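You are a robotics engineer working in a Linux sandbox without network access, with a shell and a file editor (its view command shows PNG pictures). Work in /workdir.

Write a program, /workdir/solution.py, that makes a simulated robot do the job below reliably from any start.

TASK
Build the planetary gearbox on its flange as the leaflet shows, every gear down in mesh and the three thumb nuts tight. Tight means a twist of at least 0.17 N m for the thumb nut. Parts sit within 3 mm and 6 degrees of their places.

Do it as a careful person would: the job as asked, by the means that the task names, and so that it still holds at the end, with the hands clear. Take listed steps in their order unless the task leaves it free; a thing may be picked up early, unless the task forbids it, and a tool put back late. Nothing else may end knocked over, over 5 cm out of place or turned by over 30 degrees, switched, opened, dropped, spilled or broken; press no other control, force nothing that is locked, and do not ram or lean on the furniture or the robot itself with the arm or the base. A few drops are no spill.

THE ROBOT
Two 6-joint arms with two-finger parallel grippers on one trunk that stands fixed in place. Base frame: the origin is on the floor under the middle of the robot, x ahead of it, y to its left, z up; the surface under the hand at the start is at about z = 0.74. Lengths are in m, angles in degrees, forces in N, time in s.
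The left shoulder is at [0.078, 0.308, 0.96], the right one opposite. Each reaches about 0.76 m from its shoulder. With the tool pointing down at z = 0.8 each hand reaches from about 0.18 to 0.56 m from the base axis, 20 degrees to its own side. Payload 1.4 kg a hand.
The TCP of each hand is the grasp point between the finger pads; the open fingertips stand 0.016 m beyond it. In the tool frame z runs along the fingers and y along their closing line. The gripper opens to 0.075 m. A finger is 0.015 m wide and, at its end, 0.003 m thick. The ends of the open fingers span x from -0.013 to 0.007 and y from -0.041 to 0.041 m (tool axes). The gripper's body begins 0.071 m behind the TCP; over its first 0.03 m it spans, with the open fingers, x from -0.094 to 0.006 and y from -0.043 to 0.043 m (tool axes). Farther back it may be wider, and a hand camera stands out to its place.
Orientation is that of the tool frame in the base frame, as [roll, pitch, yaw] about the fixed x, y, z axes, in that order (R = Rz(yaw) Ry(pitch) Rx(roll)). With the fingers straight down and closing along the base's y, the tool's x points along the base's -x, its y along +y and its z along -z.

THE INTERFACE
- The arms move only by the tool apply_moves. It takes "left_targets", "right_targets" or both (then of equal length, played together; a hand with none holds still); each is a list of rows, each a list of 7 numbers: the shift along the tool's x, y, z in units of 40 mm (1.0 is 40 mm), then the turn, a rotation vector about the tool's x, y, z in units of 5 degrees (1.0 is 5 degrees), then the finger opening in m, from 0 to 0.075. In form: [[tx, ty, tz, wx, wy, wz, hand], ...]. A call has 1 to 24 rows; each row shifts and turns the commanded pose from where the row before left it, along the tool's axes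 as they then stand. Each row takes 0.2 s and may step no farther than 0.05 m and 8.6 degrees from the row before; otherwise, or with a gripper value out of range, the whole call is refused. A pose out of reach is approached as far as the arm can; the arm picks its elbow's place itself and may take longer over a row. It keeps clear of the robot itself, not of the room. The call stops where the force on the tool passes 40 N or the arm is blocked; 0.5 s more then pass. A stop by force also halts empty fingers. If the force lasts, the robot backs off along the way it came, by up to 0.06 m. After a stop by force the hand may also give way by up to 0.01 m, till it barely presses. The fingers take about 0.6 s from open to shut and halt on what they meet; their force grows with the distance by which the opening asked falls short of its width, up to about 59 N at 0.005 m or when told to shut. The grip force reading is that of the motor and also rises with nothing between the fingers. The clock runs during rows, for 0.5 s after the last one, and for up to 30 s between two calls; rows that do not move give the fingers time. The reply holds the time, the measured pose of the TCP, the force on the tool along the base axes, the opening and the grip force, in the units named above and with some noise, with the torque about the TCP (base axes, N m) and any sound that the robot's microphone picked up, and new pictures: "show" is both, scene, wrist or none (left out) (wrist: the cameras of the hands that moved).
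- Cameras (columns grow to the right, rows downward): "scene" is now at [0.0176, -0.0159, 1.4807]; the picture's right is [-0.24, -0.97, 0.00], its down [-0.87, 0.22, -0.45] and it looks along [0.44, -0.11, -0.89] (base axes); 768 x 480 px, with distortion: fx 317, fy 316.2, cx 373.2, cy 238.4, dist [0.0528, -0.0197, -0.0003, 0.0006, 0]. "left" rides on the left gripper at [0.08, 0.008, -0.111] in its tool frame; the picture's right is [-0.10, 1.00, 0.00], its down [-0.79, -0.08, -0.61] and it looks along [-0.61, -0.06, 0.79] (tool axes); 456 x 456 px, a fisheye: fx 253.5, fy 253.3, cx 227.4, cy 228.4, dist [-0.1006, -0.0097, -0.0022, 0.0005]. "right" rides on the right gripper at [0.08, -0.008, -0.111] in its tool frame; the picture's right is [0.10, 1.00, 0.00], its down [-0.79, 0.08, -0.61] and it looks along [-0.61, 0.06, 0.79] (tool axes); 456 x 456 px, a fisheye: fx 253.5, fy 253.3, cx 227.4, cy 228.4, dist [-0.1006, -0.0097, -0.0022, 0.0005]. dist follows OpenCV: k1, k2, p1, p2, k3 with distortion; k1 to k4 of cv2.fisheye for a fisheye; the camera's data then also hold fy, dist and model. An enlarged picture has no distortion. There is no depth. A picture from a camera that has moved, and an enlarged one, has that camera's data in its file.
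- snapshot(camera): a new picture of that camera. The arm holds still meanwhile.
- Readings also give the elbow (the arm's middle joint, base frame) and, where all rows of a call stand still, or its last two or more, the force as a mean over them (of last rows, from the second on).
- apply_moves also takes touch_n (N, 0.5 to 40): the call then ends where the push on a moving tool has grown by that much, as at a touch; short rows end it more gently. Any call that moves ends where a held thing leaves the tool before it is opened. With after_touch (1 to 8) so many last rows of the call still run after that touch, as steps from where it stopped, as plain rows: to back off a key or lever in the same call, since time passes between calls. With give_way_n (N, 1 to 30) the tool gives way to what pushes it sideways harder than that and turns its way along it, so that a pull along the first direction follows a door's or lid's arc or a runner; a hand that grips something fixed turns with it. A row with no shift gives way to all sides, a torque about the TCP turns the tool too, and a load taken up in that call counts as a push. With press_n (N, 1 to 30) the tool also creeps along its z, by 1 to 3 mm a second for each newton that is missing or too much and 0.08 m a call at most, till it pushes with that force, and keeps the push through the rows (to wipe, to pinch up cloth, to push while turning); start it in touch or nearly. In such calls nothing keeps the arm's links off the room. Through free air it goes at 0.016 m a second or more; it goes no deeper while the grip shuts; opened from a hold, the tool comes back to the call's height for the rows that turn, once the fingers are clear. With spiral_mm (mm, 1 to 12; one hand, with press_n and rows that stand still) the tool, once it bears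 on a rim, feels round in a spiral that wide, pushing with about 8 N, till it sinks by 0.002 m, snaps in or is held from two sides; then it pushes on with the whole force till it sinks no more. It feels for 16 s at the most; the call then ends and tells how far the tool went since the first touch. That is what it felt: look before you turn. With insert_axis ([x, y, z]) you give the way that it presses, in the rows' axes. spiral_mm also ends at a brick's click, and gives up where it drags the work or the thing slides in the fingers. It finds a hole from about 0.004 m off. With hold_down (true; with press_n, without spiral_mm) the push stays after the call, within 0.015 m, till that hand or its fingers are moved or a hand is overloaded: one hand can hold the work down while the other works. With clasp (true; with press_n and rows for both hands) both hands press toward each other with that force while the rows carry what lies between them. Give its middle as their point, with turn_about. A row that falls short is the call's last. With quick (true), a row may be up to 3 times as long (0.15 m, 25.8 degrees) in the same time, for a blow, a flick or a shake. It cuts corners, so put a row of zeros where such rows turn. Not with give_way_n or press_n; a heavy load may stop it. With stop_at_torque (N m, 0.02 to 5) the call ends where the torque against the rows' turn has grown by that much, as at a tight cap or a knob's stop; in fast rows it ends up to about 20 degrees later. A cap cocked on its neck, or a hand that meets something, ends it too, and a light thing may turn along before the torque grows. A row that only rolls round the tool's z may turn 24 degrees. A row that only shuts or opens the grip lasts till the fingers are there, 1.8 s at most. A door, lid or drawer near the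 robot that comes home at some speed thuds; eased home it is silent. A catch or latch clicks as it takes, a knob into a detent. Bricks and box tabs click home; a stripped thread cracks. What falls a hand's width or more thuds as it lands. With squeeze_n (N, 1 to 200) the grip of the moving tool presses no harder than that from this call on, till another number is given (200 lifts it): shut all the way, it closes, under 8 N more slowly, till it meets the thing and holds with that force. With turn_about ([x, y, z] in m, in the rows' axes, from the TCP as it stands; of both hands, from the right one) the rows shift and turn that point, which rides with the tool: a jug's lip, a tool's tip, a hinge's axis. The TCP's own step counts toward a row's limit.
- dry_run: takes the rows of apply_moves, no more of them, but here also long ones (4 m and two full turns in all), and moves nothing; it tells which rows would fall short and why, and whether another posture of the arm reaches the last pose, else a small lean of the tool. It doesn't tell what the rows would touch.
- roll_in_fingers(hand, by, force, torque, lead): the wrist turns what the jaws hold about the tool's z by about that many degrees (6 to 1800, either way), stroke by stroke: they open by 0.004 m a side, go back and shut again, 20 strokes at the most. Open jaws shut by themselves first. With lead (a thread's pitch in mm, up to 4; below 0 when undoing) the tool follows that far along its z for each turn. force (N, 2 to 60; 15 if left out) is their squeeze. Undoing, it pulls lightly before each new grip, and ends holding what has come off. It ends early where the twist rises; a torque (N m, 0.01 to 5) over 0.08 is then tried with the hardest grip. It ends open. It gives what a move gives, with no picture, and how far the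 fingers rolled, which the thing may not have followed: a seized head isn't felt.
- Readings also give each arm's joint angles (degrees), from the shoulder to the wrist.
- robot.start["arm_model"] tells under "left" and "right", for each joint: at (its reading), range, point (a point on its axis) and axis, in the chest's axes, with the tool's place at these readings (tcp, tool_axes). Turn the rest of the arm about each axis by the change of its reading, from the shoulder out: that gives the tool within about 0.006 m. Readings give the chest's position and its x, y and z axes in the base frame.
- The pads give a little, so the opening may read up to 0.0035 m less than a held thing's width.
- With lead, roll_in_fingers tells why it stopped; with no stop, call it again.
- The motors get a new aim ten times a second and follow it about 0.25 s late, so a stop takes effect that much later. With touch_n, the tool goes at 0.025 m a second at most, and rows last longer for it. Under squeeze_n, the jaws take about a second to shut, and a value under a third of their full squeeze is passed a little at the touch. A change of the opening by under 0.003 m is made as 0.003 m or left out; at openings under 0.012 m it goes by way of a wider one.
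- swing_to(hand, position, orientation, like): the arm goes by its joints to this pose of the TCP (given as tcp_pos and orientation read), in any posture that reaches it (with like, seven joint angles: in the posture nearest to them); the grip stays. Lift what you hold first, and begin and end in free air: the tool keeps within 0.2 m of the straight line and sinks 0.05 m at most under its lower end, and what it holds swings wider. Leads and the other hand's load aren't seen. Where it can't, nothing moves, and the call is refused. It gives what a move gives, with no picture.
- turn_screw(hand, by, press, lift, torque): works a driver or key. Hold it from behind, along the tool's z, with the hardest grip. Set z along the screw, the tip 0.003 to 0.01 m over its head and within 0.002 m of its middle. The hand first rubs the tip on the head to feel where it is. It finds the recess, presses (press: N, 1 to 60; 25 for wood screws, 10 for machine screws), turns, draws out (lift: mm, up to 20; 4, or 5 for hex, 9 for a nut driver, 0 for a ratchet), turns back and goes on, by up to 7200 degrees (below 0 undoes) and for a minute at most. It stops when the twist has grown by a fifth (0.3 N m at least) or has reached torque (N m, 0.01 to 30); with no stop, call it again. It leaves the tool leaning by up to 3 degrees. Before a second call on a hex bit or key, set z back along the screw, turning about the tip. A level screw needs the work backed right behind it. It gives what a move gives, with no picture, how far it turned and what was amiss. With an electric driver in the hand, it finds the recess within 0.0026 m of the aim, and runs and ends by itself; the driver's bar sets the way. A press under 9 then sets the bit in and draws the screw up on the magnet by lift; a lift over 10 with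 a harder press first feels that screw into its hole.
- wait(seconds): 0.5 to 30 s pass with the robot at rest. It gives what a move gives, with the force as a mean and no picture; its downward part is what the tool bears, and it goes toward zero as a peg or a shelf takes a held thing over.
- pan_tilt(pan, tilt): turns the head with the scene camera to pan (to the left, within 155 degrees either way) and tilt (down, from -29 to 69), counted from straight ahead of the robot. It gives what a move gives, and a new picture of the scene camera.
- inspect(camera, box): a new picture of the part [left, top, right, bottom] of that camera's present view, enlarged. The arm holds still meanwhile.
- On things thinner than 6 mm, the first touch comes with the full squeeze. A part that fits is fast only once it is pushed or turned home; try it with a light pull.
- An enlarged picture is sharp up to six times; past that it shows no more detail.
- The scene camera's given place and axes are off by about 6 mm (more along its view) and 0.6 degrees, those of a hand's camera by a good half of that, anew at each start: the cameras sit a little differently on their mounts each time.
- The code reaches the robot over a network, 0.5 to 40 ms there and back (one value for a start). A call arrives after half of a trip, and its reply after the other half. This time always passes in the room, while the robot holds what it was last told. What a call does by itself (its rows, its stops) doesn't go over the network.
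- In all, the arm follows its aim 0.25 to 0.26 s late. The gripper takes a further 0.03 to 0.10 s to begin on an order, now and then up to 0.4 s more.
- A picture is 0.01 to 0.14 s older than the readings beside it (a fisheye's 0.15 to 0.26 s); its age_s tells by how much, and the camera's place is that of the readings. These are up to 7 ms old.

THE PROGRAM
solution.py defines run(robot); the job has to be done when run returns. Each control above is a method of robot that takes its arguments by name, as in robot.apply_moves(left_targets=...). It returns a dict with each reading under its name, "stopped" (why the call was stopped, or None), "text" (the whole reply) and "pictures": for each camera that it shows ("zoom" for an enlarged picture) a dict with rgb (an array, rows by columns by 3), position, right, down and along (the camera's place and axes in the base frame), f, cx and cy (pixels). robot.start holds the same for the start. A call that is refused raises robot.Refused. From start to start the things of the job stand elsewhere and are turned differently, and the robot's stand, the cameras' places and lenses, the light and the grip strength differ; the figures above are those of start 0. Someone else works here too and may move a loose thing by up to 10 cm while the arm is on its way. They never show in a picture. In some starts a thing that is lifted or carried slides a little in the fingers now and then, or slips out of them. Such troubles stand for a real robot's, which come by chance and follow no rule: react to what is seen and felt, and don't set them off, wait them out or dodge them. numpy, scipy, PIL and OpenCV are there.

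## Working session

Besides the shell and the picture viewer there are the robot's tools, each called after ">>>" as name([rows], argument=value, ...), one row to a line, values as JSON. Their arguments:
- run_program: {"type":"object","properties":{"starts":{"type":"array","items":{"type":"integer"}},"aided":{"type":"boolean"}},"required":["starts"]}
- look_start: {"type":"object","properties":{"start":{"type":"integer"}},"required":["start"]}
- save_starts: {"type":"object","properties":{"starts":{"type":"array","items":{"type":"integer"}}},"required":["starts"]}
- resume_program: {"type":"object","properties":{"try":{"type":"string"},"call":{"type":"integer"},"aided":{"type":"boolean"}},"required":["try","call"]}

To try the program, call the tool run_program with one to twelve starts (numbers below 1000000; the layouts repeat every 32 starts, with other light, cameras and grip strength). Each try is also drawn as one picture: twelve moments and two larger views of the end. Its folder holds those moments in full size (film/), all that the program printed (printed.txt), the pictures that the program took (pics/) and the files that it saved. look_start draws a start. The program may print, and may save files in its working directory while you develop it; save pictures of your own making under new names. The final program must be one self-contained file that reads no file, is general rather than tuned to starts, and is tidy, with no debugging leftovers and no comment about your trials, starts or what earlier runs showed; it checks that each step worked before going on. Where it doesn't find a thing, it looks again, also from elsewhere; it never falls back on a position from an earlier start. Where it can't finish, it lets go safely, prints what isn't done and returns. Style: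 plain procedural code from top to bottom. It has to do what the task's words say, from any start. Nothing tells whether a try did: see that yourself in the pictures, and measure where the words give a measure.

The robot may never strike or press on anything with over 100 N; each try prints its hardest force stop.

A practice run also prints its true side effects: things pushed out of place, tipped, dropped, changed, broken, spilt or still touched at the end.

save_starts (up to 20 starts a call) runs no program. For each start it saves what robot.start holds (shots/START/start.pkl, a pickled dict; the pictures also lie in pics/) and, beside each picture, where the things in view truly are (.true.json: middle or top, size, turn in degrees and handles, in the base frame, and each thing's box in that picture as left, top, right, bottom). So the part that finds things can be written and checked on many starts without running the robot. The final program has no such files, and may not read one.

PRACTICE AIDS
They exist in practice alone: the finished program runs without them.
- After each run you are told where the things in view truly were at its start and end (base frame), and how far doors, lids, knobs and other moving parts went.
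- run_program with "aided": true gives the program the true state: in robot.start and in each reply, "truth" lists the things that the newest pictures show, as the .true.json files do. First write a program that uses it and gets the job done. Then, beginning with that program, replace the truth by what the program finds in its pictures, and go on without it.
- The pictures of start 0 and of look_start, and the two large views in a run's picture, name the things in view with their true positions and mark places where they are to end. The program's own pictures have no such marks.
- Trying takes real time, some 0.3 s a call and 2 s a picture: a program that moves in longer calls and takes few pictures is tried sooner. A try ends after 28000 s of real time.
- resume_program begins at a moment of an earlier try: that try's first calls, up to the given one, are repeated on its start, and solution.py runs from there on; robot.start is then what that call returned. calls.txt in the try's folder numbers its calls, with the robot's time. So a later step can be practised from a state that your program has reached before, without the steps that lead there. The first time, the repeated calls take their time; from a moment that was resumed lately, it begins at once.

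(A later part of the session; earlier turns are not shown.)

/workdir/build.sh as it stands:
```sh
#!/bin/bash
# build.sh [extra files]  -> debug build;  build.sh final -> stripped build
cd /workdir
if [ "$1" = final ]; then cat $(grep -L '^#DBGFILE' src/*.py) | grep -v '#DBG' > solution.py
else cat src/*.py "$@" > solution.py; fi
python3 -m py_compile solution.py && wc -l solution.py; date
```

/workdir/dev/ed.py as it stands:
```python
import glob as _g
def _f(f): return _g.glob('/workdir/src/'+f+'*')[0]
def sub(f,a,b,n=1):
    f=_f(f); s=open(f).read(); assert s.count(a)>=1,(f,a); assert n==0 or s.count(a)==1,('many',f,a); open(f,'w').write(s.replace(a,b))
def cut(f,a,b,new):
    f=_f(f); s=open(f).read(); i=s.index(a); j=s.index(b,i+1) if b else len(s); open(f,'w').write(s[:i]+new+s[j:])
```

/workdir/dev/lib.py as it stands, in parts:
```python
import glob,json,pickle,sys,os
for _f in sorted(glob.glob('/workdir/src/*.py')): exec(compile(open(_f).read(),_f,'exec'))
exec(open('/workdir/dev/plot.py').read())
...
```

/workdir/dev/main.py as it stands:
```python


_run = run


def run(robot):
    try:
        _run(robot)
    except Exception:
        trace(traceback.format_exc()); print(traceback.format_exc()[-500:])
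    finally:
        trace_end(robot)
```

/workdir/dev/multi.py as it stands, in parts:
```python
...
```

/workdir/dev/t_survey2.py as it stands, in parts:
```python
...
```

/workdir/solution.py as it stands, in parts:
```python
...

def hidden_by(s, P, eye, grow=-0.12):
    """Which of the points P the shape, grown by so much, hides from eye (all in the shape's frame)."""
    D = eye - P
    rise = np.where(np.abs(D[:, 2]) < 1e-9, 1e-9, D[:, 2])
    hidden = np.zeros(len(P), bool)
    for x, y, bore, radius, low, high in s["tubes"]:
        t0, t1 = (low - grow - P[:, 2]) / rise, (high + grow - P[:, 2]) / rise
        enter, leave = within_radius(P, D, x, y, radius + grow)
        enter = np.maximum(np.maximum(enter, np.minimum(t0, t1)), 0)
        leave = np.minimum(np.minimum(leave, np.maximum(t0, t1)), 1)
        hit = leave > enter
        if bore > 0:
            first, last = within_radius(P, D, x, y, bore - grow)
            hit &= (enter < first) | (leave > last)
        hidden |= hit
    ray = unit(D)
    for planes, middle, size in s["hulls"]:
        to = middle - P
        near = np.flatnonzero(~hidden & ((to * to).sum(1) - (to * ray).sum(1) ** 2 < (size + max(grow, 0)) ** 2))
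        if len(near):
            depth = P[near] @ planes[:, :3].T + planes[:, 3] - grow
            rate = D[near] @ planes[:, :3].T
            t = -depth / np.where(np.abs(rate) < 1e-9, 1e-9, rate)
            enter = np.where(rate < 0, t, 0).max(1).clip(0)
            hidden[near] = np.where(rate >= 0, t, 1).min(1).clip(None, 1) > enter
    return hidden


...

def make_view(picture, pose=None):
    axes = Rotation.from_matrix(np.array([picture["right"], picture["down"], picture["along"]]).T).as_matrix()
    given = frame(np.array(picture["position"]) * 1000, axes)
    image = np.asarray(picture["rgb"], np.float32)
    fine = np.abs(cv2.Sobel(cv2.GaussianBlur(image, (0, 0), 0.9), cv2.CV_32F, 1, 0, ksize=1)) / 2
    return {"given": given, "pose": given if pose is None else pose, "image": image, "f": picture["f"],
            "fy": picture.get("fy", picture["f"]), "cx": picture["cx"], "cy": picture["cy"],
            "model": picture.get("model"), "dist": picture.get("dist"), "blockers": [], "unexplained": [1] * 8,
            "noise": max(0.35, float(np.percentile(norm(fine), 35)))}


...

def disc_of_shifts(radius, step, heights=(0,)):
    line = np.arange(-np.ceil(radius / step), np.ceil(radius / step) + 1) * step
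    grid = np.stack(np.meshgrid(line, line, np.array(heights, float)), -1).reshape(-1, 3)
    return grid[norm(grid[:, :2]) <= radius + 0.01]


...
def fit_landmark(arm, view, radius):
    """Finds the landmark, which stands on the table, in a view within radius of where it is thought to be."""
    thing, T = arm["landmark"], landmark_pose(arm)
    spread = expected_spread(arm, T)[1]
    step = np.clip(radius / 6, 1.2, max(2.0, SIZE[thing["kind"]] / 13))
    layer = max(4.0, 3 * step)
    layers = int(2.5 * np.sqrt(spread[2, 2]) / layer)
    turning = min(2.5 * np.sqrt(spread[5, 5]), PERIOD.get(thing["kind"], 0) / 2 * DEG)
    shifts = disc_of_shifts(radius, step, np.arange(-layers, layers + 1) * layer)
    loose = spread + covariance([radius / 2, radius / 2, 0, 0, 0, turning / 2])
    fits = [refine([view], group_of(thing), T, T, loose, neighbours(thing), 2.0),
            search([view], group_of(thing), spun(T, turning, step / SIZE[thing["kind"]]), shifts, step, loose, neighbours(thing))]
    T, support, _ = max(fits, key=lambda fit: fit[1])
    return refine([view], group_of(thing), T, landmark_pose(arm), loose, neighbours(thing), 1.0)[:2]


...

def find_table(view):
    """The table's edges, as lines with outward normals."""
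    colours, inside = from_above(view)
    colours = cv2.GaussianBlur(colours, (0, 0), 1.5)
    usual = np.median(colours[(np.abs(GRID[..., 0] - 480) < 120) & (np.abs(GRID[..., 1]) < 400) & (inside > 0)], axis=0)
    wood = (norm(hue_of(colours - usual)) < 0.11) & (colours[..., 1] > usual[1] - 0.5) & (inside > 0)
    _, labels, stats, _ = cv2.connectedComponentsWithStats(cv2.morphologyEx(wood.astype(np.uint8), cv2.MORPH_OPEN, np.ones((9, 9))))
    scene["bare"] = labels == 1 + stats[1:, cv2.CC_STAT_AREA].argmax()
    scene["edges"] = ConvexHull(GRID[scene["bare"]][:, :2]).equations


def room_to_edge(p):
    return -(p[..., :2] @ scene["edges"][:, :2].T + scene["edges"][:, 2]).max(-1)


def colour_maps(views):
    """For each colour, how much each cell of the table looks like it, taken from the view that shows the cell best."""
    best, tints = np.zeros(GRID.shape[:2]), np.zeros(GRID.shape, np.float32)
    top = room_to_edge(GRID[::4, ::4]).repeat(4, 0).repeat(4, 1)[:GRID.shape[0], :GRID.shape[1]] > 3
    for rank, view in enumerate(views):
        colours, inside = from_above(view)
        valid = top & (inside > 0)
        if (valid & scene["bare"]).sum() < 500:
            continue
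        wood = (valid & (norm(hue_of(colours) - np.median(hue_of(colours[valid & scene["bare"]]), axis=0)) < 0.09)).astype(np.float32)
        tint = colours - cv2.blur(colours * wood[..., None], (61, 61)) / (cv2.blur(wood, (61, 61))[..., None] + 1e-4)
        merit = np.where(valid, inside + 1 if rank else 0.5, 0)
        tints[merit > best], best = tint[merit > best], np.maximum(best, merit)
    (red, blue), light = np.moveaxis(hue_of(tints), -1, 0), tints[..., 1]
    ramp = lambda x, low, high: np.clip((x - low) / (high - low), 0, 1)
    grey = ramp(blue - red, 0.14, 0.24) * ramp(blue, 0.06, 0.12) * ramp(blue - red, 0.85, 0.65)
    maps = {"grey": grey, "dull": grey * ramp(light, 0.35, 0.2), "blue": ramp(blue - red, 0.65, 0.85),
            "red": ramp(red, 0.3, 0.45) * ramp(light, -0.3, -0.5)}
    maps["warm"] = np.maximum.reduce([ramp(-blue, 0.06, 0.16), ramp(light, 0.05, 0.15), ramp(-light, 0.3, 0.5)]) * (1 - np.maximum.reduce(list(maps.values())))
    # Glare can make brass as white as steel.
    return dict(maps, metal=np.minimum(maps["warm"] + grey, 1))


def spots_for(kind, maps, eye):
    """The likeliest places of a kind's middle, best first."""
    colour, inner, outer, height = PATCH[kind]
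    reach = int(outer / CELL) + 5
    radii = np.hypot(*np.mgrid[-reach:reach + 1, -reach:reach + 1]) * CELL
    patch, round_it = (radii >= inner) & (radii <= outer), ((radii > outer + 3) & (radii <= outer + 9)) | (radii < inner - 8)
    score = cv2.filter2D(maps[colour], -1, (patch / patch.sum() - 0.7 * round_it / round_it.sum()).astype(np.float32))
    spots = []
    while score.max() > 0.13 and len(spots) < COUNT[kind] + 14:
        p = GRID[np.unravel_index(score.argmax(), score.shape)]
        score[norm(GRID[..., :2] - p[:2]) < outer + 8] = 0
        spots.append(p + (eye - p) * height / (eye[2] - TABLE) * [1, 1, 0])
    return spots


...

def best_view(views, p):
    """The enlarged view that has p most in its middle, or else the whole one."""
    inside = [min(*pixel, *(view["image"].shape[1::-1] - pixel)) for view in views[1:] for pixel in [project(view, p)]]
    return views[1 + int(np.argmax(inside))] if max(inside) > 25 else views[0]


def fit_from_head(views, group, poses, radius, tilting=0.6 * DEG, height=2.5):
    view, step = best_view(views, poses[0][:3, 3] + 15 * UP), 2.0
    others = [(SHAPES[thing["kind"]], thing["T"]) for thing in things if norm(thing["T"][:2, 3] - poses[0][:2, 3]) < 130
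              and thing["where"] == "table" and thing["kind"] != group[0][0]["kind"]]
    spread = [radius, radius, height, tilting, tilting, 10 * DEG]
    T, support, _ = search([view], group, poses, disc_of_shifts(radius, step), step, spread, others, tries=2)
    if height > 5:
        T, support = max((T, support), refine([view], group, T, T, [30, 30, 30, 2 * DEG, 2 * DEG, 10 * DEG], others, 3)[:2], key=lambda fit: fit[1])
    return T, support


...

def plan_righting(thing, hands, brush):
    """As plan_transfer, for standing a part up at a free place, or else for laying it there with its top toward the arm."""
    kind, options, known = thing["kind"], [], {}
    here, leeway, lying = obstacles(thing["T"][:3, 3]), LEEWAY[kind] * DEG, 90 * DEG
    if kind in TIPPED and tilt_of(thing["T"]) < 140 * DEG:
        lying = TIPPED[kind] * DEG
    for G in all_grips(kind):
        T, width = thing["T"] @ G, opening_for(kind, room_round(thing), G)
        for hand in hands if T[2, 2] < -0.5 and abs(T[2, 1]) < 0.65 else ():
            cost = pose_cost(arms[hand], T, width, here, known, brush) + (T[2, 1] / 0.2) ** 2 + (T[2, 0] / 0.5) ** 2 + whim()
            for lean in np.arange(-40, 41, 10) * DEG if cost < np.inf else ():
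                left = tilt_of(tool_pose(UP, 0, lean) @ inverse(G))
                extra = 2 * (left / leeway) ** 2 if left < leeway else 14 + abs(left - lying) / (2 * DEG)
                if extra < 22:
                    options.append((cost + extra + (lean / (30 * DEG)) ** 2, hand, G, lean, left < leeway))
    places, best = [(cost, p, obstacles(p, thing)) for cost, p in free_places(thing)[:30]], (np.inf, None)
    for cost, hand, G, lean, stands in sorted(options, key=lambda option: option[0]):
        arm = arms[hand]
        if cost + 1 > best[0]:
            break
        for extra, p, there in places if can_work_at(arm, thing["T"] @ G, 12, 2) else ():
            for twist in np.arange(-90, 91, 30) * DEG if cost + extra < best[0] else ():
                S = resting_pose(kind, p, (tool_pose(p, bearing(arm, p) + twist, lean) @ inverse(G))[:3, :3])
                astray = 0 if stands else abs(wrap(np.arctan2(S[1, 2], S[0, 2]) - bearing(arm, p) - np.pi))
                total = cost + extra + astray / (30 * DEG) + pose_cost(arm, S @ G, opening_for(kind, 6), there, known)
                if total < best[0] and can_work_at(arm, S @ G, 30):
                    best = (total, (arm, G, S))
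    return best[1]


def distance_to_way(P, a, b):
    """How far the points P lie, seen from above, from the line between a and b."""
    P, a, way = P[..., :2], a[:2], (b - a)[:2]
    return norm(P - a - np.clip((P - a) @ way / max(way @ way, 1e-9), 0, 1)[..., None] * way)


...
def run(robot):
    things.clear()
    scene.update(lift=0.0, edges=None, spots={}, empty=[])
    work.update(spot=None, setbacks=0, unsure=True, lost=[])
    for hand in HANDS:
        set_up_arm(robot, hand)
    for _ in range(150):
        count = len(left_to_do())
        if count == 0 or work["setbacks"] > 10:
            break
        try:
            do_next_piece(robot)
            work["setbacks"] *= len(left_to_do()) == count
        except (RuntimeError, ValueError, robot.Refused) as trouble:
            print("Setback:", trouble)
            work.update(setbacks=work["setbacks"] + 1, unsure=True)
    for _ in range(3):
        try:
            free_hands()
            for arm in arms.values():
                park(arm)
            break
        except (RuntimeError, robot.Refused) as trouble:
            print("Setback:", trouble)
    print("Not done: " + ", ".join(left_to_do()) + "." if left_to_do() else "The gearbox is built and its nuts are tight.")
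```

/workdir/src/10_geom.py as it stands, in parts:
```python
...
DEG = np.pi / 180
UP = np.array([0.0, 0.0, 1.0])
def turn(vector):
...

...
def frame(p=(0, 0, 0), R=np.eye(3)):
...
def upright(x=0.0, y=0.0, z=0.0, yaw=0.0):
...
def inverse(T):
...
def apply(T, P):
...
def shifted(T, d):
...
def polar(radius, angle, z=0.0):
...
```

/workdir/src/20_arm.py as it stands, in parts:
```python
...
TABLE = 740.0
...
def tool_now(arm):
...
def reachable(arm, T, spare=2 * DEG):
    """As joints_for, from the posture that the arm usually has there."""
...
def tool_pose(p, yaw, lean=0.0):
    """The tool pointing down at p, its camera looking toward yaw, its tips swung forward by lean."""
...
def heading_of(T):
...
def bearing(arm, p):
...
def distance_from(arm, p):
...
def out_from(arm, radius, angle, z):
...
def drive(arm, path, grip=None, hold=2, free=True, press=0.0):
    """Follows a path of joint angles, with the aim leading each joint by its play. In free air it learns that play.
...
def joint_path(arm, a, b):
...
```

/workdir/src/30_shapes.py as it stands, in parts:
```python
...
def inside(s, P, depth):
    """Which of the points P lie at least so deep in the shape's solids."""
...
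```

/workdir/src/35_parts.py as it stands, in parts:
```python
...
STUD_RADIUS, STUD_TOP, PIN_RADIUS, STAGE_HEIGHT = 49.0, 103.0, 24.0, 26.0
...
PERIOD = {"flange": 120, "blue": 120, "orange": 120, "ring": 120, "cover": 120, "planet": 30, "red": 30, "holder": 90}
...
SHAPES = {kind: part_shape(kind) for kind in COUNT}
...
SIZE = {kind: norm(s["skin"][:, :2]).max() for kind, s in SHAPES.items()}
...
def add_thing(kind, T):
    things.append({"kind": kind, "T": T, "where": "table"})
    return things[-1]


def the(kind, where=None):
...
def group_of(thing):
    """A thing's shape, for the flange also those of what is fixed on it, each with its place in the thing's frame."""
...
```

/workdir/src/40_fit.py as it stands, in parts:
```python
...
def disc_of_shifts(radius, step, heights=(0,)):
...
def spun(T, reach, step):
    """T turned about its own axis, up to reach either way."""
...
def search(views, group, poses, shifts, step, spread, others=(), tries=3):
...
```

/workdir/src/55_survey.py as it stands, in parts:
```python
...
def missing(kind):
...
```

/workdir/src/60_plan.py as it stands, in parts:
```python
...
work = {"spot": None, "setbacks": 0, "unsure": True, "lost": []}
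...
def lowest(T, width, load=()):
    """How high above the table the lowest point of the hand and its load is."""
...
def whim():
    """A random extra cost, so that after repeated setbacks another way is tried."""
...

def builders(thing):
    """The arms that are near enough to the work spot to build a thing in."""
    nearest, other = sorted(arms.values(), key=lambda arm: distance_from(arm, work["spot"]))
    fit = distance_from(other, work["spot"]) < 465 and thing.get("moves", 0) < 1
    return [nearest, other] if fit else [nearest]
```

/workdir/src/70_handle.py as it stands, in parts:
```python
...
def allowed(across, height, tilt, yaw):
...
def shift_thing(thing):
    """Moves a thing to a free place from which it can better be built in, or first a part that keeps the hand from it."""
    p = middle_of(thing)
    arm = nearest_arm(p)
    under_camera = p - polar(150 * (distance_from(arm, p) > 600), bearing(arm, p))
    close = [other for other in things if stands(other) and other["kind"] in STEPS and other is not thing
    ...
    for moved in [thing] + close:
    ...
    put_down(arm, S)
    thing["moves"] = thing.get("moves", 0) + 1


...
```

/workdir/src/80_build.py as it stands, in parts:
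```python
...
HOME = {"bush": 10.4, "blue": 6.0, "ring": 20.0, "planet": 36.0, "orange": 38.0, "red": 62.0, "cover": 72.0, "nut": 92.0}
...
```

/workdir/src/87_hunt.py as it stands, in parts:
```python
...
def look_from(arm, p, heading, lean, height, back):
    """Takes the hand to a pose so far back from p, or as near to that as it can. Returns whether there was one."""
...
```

```bash
cd /workdir && grep -n "make_view(" src/*.py | cut -c1-140; python3 - <<'E'
exec(open('/workdir/dev/ed.py').read())
import re
def rename(prefix, func, nxt, a, b):
    import glob
    f=glob.glob('/workdir/src/'+prefix+'*.py')[0]; s=open(f).read()
    i=s.index('def '+func+'('); j=s.index('def '+nxt+'(',i) if nxt else len(s)
    body=s[i:j]
    head,rest=body.split('\n',1)
    lines=[(l if l.strip().startswith('"""') else re.sub(r'\b'+a+r'\b',b,l)) for l in body.split('\n')]
    open(f,'w').write(s[:i]+'\n'.join(lines)+s[j:])
rename('20','settle',None,'allowed','tolerance')
rename('30','hidden_by','inside','rise','climb')
rename('40','sweep','disc_of_shifts','inside','shown')
rename('55','find_table','room_to_edge','inside','margin')
rename('55','colour_maps','spots_for','inside','margin')
rename('55','best_view','fit_from_head','inside','margins')
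rename('60','plan_righting','distance_to_way','stands','will_stand')
sub('50','''    T, support, _ = max(fits, key=lambda fit: fit[1])
    return refine''','''    T = max(fits, key=lambda fit: fit[1])[0]
    return refine''')
sub('40','def make_view(picture, pose=None):','def make_view(picture):')
sub('40','"pose": given if pose is None else pose,','"pose": given,')
sub('90','''        except (RuntimeError, ValueError, robot.Refused) as trouble:''','''        except (*TROUBLES, robot.Refused) as trouble:''')
sub('90','''        except (RuntimeError, robot.Refused) as trouble:''','''        except (*TROUBLES, robot.Refused) as trouble:''')
sub('90','''the job

''','''the job

TROUBLES = (RuntimeError, ValueError, LookupError, cv2.error)


''')
E
./build.sh final; awk 'length>150 {print FNR": "$0}' solution.py; grep -n "make_view(.*," dev/lib.py dev/multi.py | head -3
```

```text
src/20_arm.py:30:           "grip": OPEN, "lens": make_view(start["pictures"][hand]), "play": PLAY.copy(), "held": None, "parked": False, "c
src/40_fit.py:24:def make_view(picture, pose=None):
src/50_look.py:21:    view = make_view(reply["pictures"]["zoom"])
src/55_survey.py:198:    view = make_view(picture)
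2462 solution.py
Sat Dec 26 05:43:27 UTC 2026
1064:     maps["warm"] = np.maximum.reduce([ramp(-blue, 0.06, 0.16), ramp(light, 0.05, 0.15), ramp(-light, 0.3, 0.5)]) * (1 - np.maximum.reduce(list(maps.values())))
1357:             drive(arm, joint_path(arm, arm["now"], reachable(arm, tool_pose(out_from(arm, 230, bearing(arm, tool_now(arm)[:3, 3]), 990), heading_of(tool_now(arm))))))
1526:     cost = np.min([((distance_from(arm, P) - 420).clip(0) / 22) ** 2 + ((300 - distance_from(arm, P)).clip(0) / 15) ** 2 for arm in builders(thing)], axis=0)
1697:     T, support, _ = search([view], group_of(thing), spun(before, 2 * DEG, 2 * DEG), disc_of_shifts(2.5, 0.8), 0.8, allowed(2, 2, 2, 4), others, tries=2)
1700:         poses = [U for a in np.arange(-20, 21, 5) * DEG for U in spun(pivot @ frame(R=turn((0, a, 0))) @ inverse(pivot) @ before, 10 * DEG * (kind in PERIOD), 5 * DEG)]
1746:         T = shifted(tool_now(arm), -min(lowest(tool_now(arm), arm["width"]) - 1, apply(arm["held"]["T"], SHAPES[kind]["skin"])[:, 2].min() - TABLE) * UP)
1899:     return frame(apply(carrier, polar(PIN_RADIUS, third)) * [1, 1, 0] + (ring[2, 3] + HOME["planet"] - HOME["ring"]) * UP, turn((0, 0, 3 * gap - 2 * way)))
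1942:         fit, support, _ = search([view], group, spun(local @ carrier["T"], 24 * DEG, 2 * DEG), disc_of_shifts(1, 0.7), 0.8, allowed(0.5, 0.3, 0.4, 1.5), others, 2)
2070:     parts = the(kind, "work") or sorted(the(kind, "table"), key=lambda thing: min(distance_from(arm, thing["T"][:3, 3]) for arm in builders({"kind": kind})))
2221:     sunk = sum(inside(s, apply(inverse(U), points), 2).mean() + inside(SHAPES[kind], apply(inverse(T) @ U, s["points"]), 2).sum() / len(points) for s, U in bodies)
2284:     fits = [search([view], [(SHAPES[kind], np.eye(4))], spun(local @ S, PERIOD.get(kind, 0) / 2 * DEG * (SIZE[kind] < 40), 4 * DEG), shifts, 1.2, allowed(2, 5, 4, 3), bodies)
2314:         if missing(kind) and look_from(arm, p, heading * (1 - far / 2) + 10 * (whim() - whim()), max(lean, 40 * far), 900 - 45 * far * (not by_work), back):
dev/lib.py:32:    e=[p for p in d['pics'] if p['n']==f['n']][0]; v=make_view(load_pic(e['file']),f['pose']); h=e['camera']
```

```bash
cd /workdir && sed -i "s/v=make_view(load_pic(e\['file'\]),f\['pose'\])/v=dict(make_view(load_pic(e['file'])),pose=f['pose'])/" dev/lib.py && python3 - <<'E'
exec(open('/workdir/dev/ed.py').read())
sub('55','''    maps["warm"] = np.maximum.reduce([ramp(-blue, 0.06, 0.16), ramp(light, 0.05, 0.15), ramp(-light, 0.3, 0.5)]) * (1 - np.maximum.reduce(list(maps.values())))
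''','''    not_wood = np.maximum.reduce([ramp(-blue, 0.06, 0.16), ramp(light, 0.05, 0.15), ramp(-light, 0.3, 0.5)])
    maps["warm"] = not_wood * (1 - np.maximum.reduce(list(maps.values())))
''')
sub('60','''            drive(arm, joint_path(arm, arm["now"], reachable(arm, tool_pose(out_from(arm, 230, bearing(arm, tool_now(arm)[:3, 3]), 990), heading_of(tool_now(arm))))))
''','''            drawn_in = tool_pose(out_from(arm, 230, bearing(arm, tool_now(arm)[:3, 3]), 990), heading_of(tool_now(arm)))
            drive(arm, joint_path(arm, arm["now"], reachable(arm, drawn_in)))
''')
sub('60','''    cost = np.min([((distance_from(arm, P) - 420).clip(0) / 22) ** 2 + ((300 - distance_from(arm, P)).clip(0) / 15) ** 2 for arm in builders(thing)], axis=0)
''','''    away = np.array([distance_from(arm, P) for arm in builders(thing)])
    cost = (((away - 420).clip(0) / 22) ** 2 + ((300 - away).clip(0) / 15) ** 2).min(0)
''')
sub('70','''    T, support, _ = search([view], group_of(thing), spun(before, 2 * DEG, 2 * DEG), disc_of_shifts(2.5, 0.8), 0.8, allowed(2, 2, 2, 4), others, tries=2)
''','''    poses = spun(before, 2 * DEG, 2 * DEG)
    T, support, _ = search([view], group_of(thing), poses, disc_of_shifts(2.5, 0.8), 0.8, allowed(2, 2, 2, 4), others, tries=2)
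''')
sub('70','''        poses = [U for a in np.arange(-20, 21, 5) * DEG for U in spun(pivot @ frame(R=turn((0, a, 0))) @ inverse(pivot) @ before, 10 * DEG * (kind in PERIOD), 5 * DEG)]
''','''        swung = [pivot @ frame(R=turn((0, a, 0))) @ inverse(pivot) @ before for a in np.arange(-20, 21, 5) * DEG]
        poses = [V for U in swung for V in spun(U, 10 * DEG * (kind in PERIOD), 5 * DEG)]
''')
sub('70','''        T = shifted(tool_now(arm), -min(lowest(tool_now(arm), arm["width"]) - 1, apply(arm["held"]["T"], SHAPES[kind]["skin"])[:, 2].min() - TABLE) * UP)
''','''        underside = apply(arm["held"]["T"], SHAPES[kind]["skin"])[:, 2].min()
        T = shifted(tool_now(arm), -min(lowest(tool_now(arm), arm["width"]) - 1, underside - TABLE) * UP)
''')
sub('80','''    return frame(apply(carrier, polar(PIN_RADIUS, third)) * [1, 1, 0] + (ring[2, 3] + HOME["planet"] - HOME["ring"]) * UP, turn((0, 0, 3 * gap - 2 * way)))
''','''    return upright(*apply(carrier, polar(PIN_RADIUS, third))[:2], ring[2, 3] + HOME["planet"] - HOME["ring"], 3 * gap - 2 * way)
''')
sub('80','''        fit, support, _ = search([view], group, spun(local @ carrier["T"], 24 * DEG, 2 * DEG), disc_of_shifts(1, 0.7), 0.8, allowed(0.5, 0.3, 0.4, 1.5), others, 2)
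''','''        poses = spun(local @ carrier["T"], 24 * DEG, 2 * DEG)
        fit, support, _ = search([view], group, poses, disc_of_shifts(1, 0.7), 0.8, allowed(0.5, 0.3, 0.4, 1.5), others, 2)
''')
sub('80','''    parts = the(kind, "work") or sorted(the(kind, "table"), key=lambda thing: min(distance_from(arm, thing["T"][:3, 3]) for arm in builders({"kind": kind})))
''','''    parts = the(kind, "work") or sorted(the(kind, "table"), key=lambda thing: min(distance_from(arm, thing["T"][:3, 3]) for arm in builders()))
''')
sub('60','''def builders(thing):
    """The arms that are near enough to the work spot to build a thing in."""''','''def builders(moves=0):
    """The arms that are near enough to the work spot to build in a part that has been moved so often."""''')
sub('60','''    fit = distance_from(other, work["spot"]) < 465 and thing.get("moves", 0) < 1
    return [nearest, other] if fit else [nearest]''','''    return [nearest, other] if distance_from(other, work["spot"]) < 465 and moves < 1 else [nearest]''')
sub('60','for arm in builders(thing)])','for arm in builders(thing["moves"])])')
sub('70','''    thing["moves"] = thing.get("moves", 0) + 1''','''    thing["moves"] += 1''')
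sub('35','''"where": "table"})''','''"where": "table", "moves": 0})''')
sub('87','''    sunk = sum(inside(s, apply(inverse(U), points), 2).mean() + inside(SHAPES[kind], apply(inverse(T) @ U, s["points"]), 2).sum() / len(points) for s, U in bodies)
''','''    sunk = sum(inside(s, apply(inverse(U), points), 2).sum() + inside(SHAPES[kind], apply(inverse(T) @ U, s["points"]), 2).sum()
               for s, U in bodies) / len(points)
''')
sub('87','''    fits = [search([view], [(SHAPES[kind], np.eye(4))], spun(local @ S, PERIOD.get(kind, 0) / 2 * DEG * (SIZE[kind] < 40), 4 * DEG), shifts, 1.2, allowed(2, 5, 4, 3), bodies)
            for S in homes]
''','''    group, turning = [(SHAPES[kind], np.eye(4))], PERIOD.get(kind, 0) / 2 * DEG * (SIZE[kind] < 40)
    fits = [search([view], group, spun(local @ S, turning, 4 * DEG), shifts, 1.2, allowed(2, 5, 4, 3), bodies) for S in homes]
''')
sub('87','''        if missing(kind) and look_from(arm, p, heading * (1 - far / 2) + 10 * (whim() - whim()), max(lean, 40 * far), 900 - 45 * far * (not by_work), back):
''','''        heading = heading * (1 - far / 2) + 10 * (whim() - whim())
        if missing(kind) and look_from(arm, p, heading, max(lean, 40 * far), 900 - 45 * far * (not by_work), back):
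''')
E
grep -n "builders" src/*.py | cut -c1-150; ./build.sh final; python3 dev/unused.py | grep -v "UNDEFINED top" | head -5;  ./build.sh dev/main.py; python3 dev/t_survey2.py 031_start16 2>&1 | cut -c1-100 | head -4
```

```text
src/60_plan.py:295:    away = np.array([distance_from(arm, P) for arm in builders(thing["moves"])])
src/60_plan.py:305:def builders(moves=0):
src/80_build.py:203:    parts = the(kind, "work") or sorted(the(kind, "table"), key=lambda thing: min(distance_from(arm, thing["T"][:3, 3]) for arm in
2470 solution.py
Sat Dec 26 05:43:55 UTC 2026
unused top ['run']
['Pixels per mm.', 'fisheye', 'maps', 'arm_model', '_finger_force', 'radial', 'rgb', ' ', "can't be got at", 'readings', 'chest position', '_width', '_moment', 'ij', 'no ', ' was found', 'build in the ', 'tighten a nut', '.', 'position', 'Not done: ', 'tcp', 'axis', '_joint angles', '_tcp_pos', '_targets', 'lying', 'range', 'point', '_orientation', ', ', 'tool_axes', 'down', 'along']
2610 solution.py
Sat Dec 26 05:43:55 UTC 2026
031_start160  {} spread 8 nut 0 [.86 .87 .46 .9 .56 .56 .5 .54 .39 .5 ] planet 0 [.63 .62 .66 .64 .6
031_start161  {} spread 10 nut 0 [.91 .93 .93] planet 0 [.71 .72 .7 .71 .7 .7 ]
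031_start162  {} spread 7 nut 0 [.91 .94 .94] planet 0 [.67 .66 .72 .71 .71 .72]
031_start163  {} spread 6 nut 0 [.89 .91 .9 ] planet 0 [.64 .7 .71 .68 .7 .69]
```

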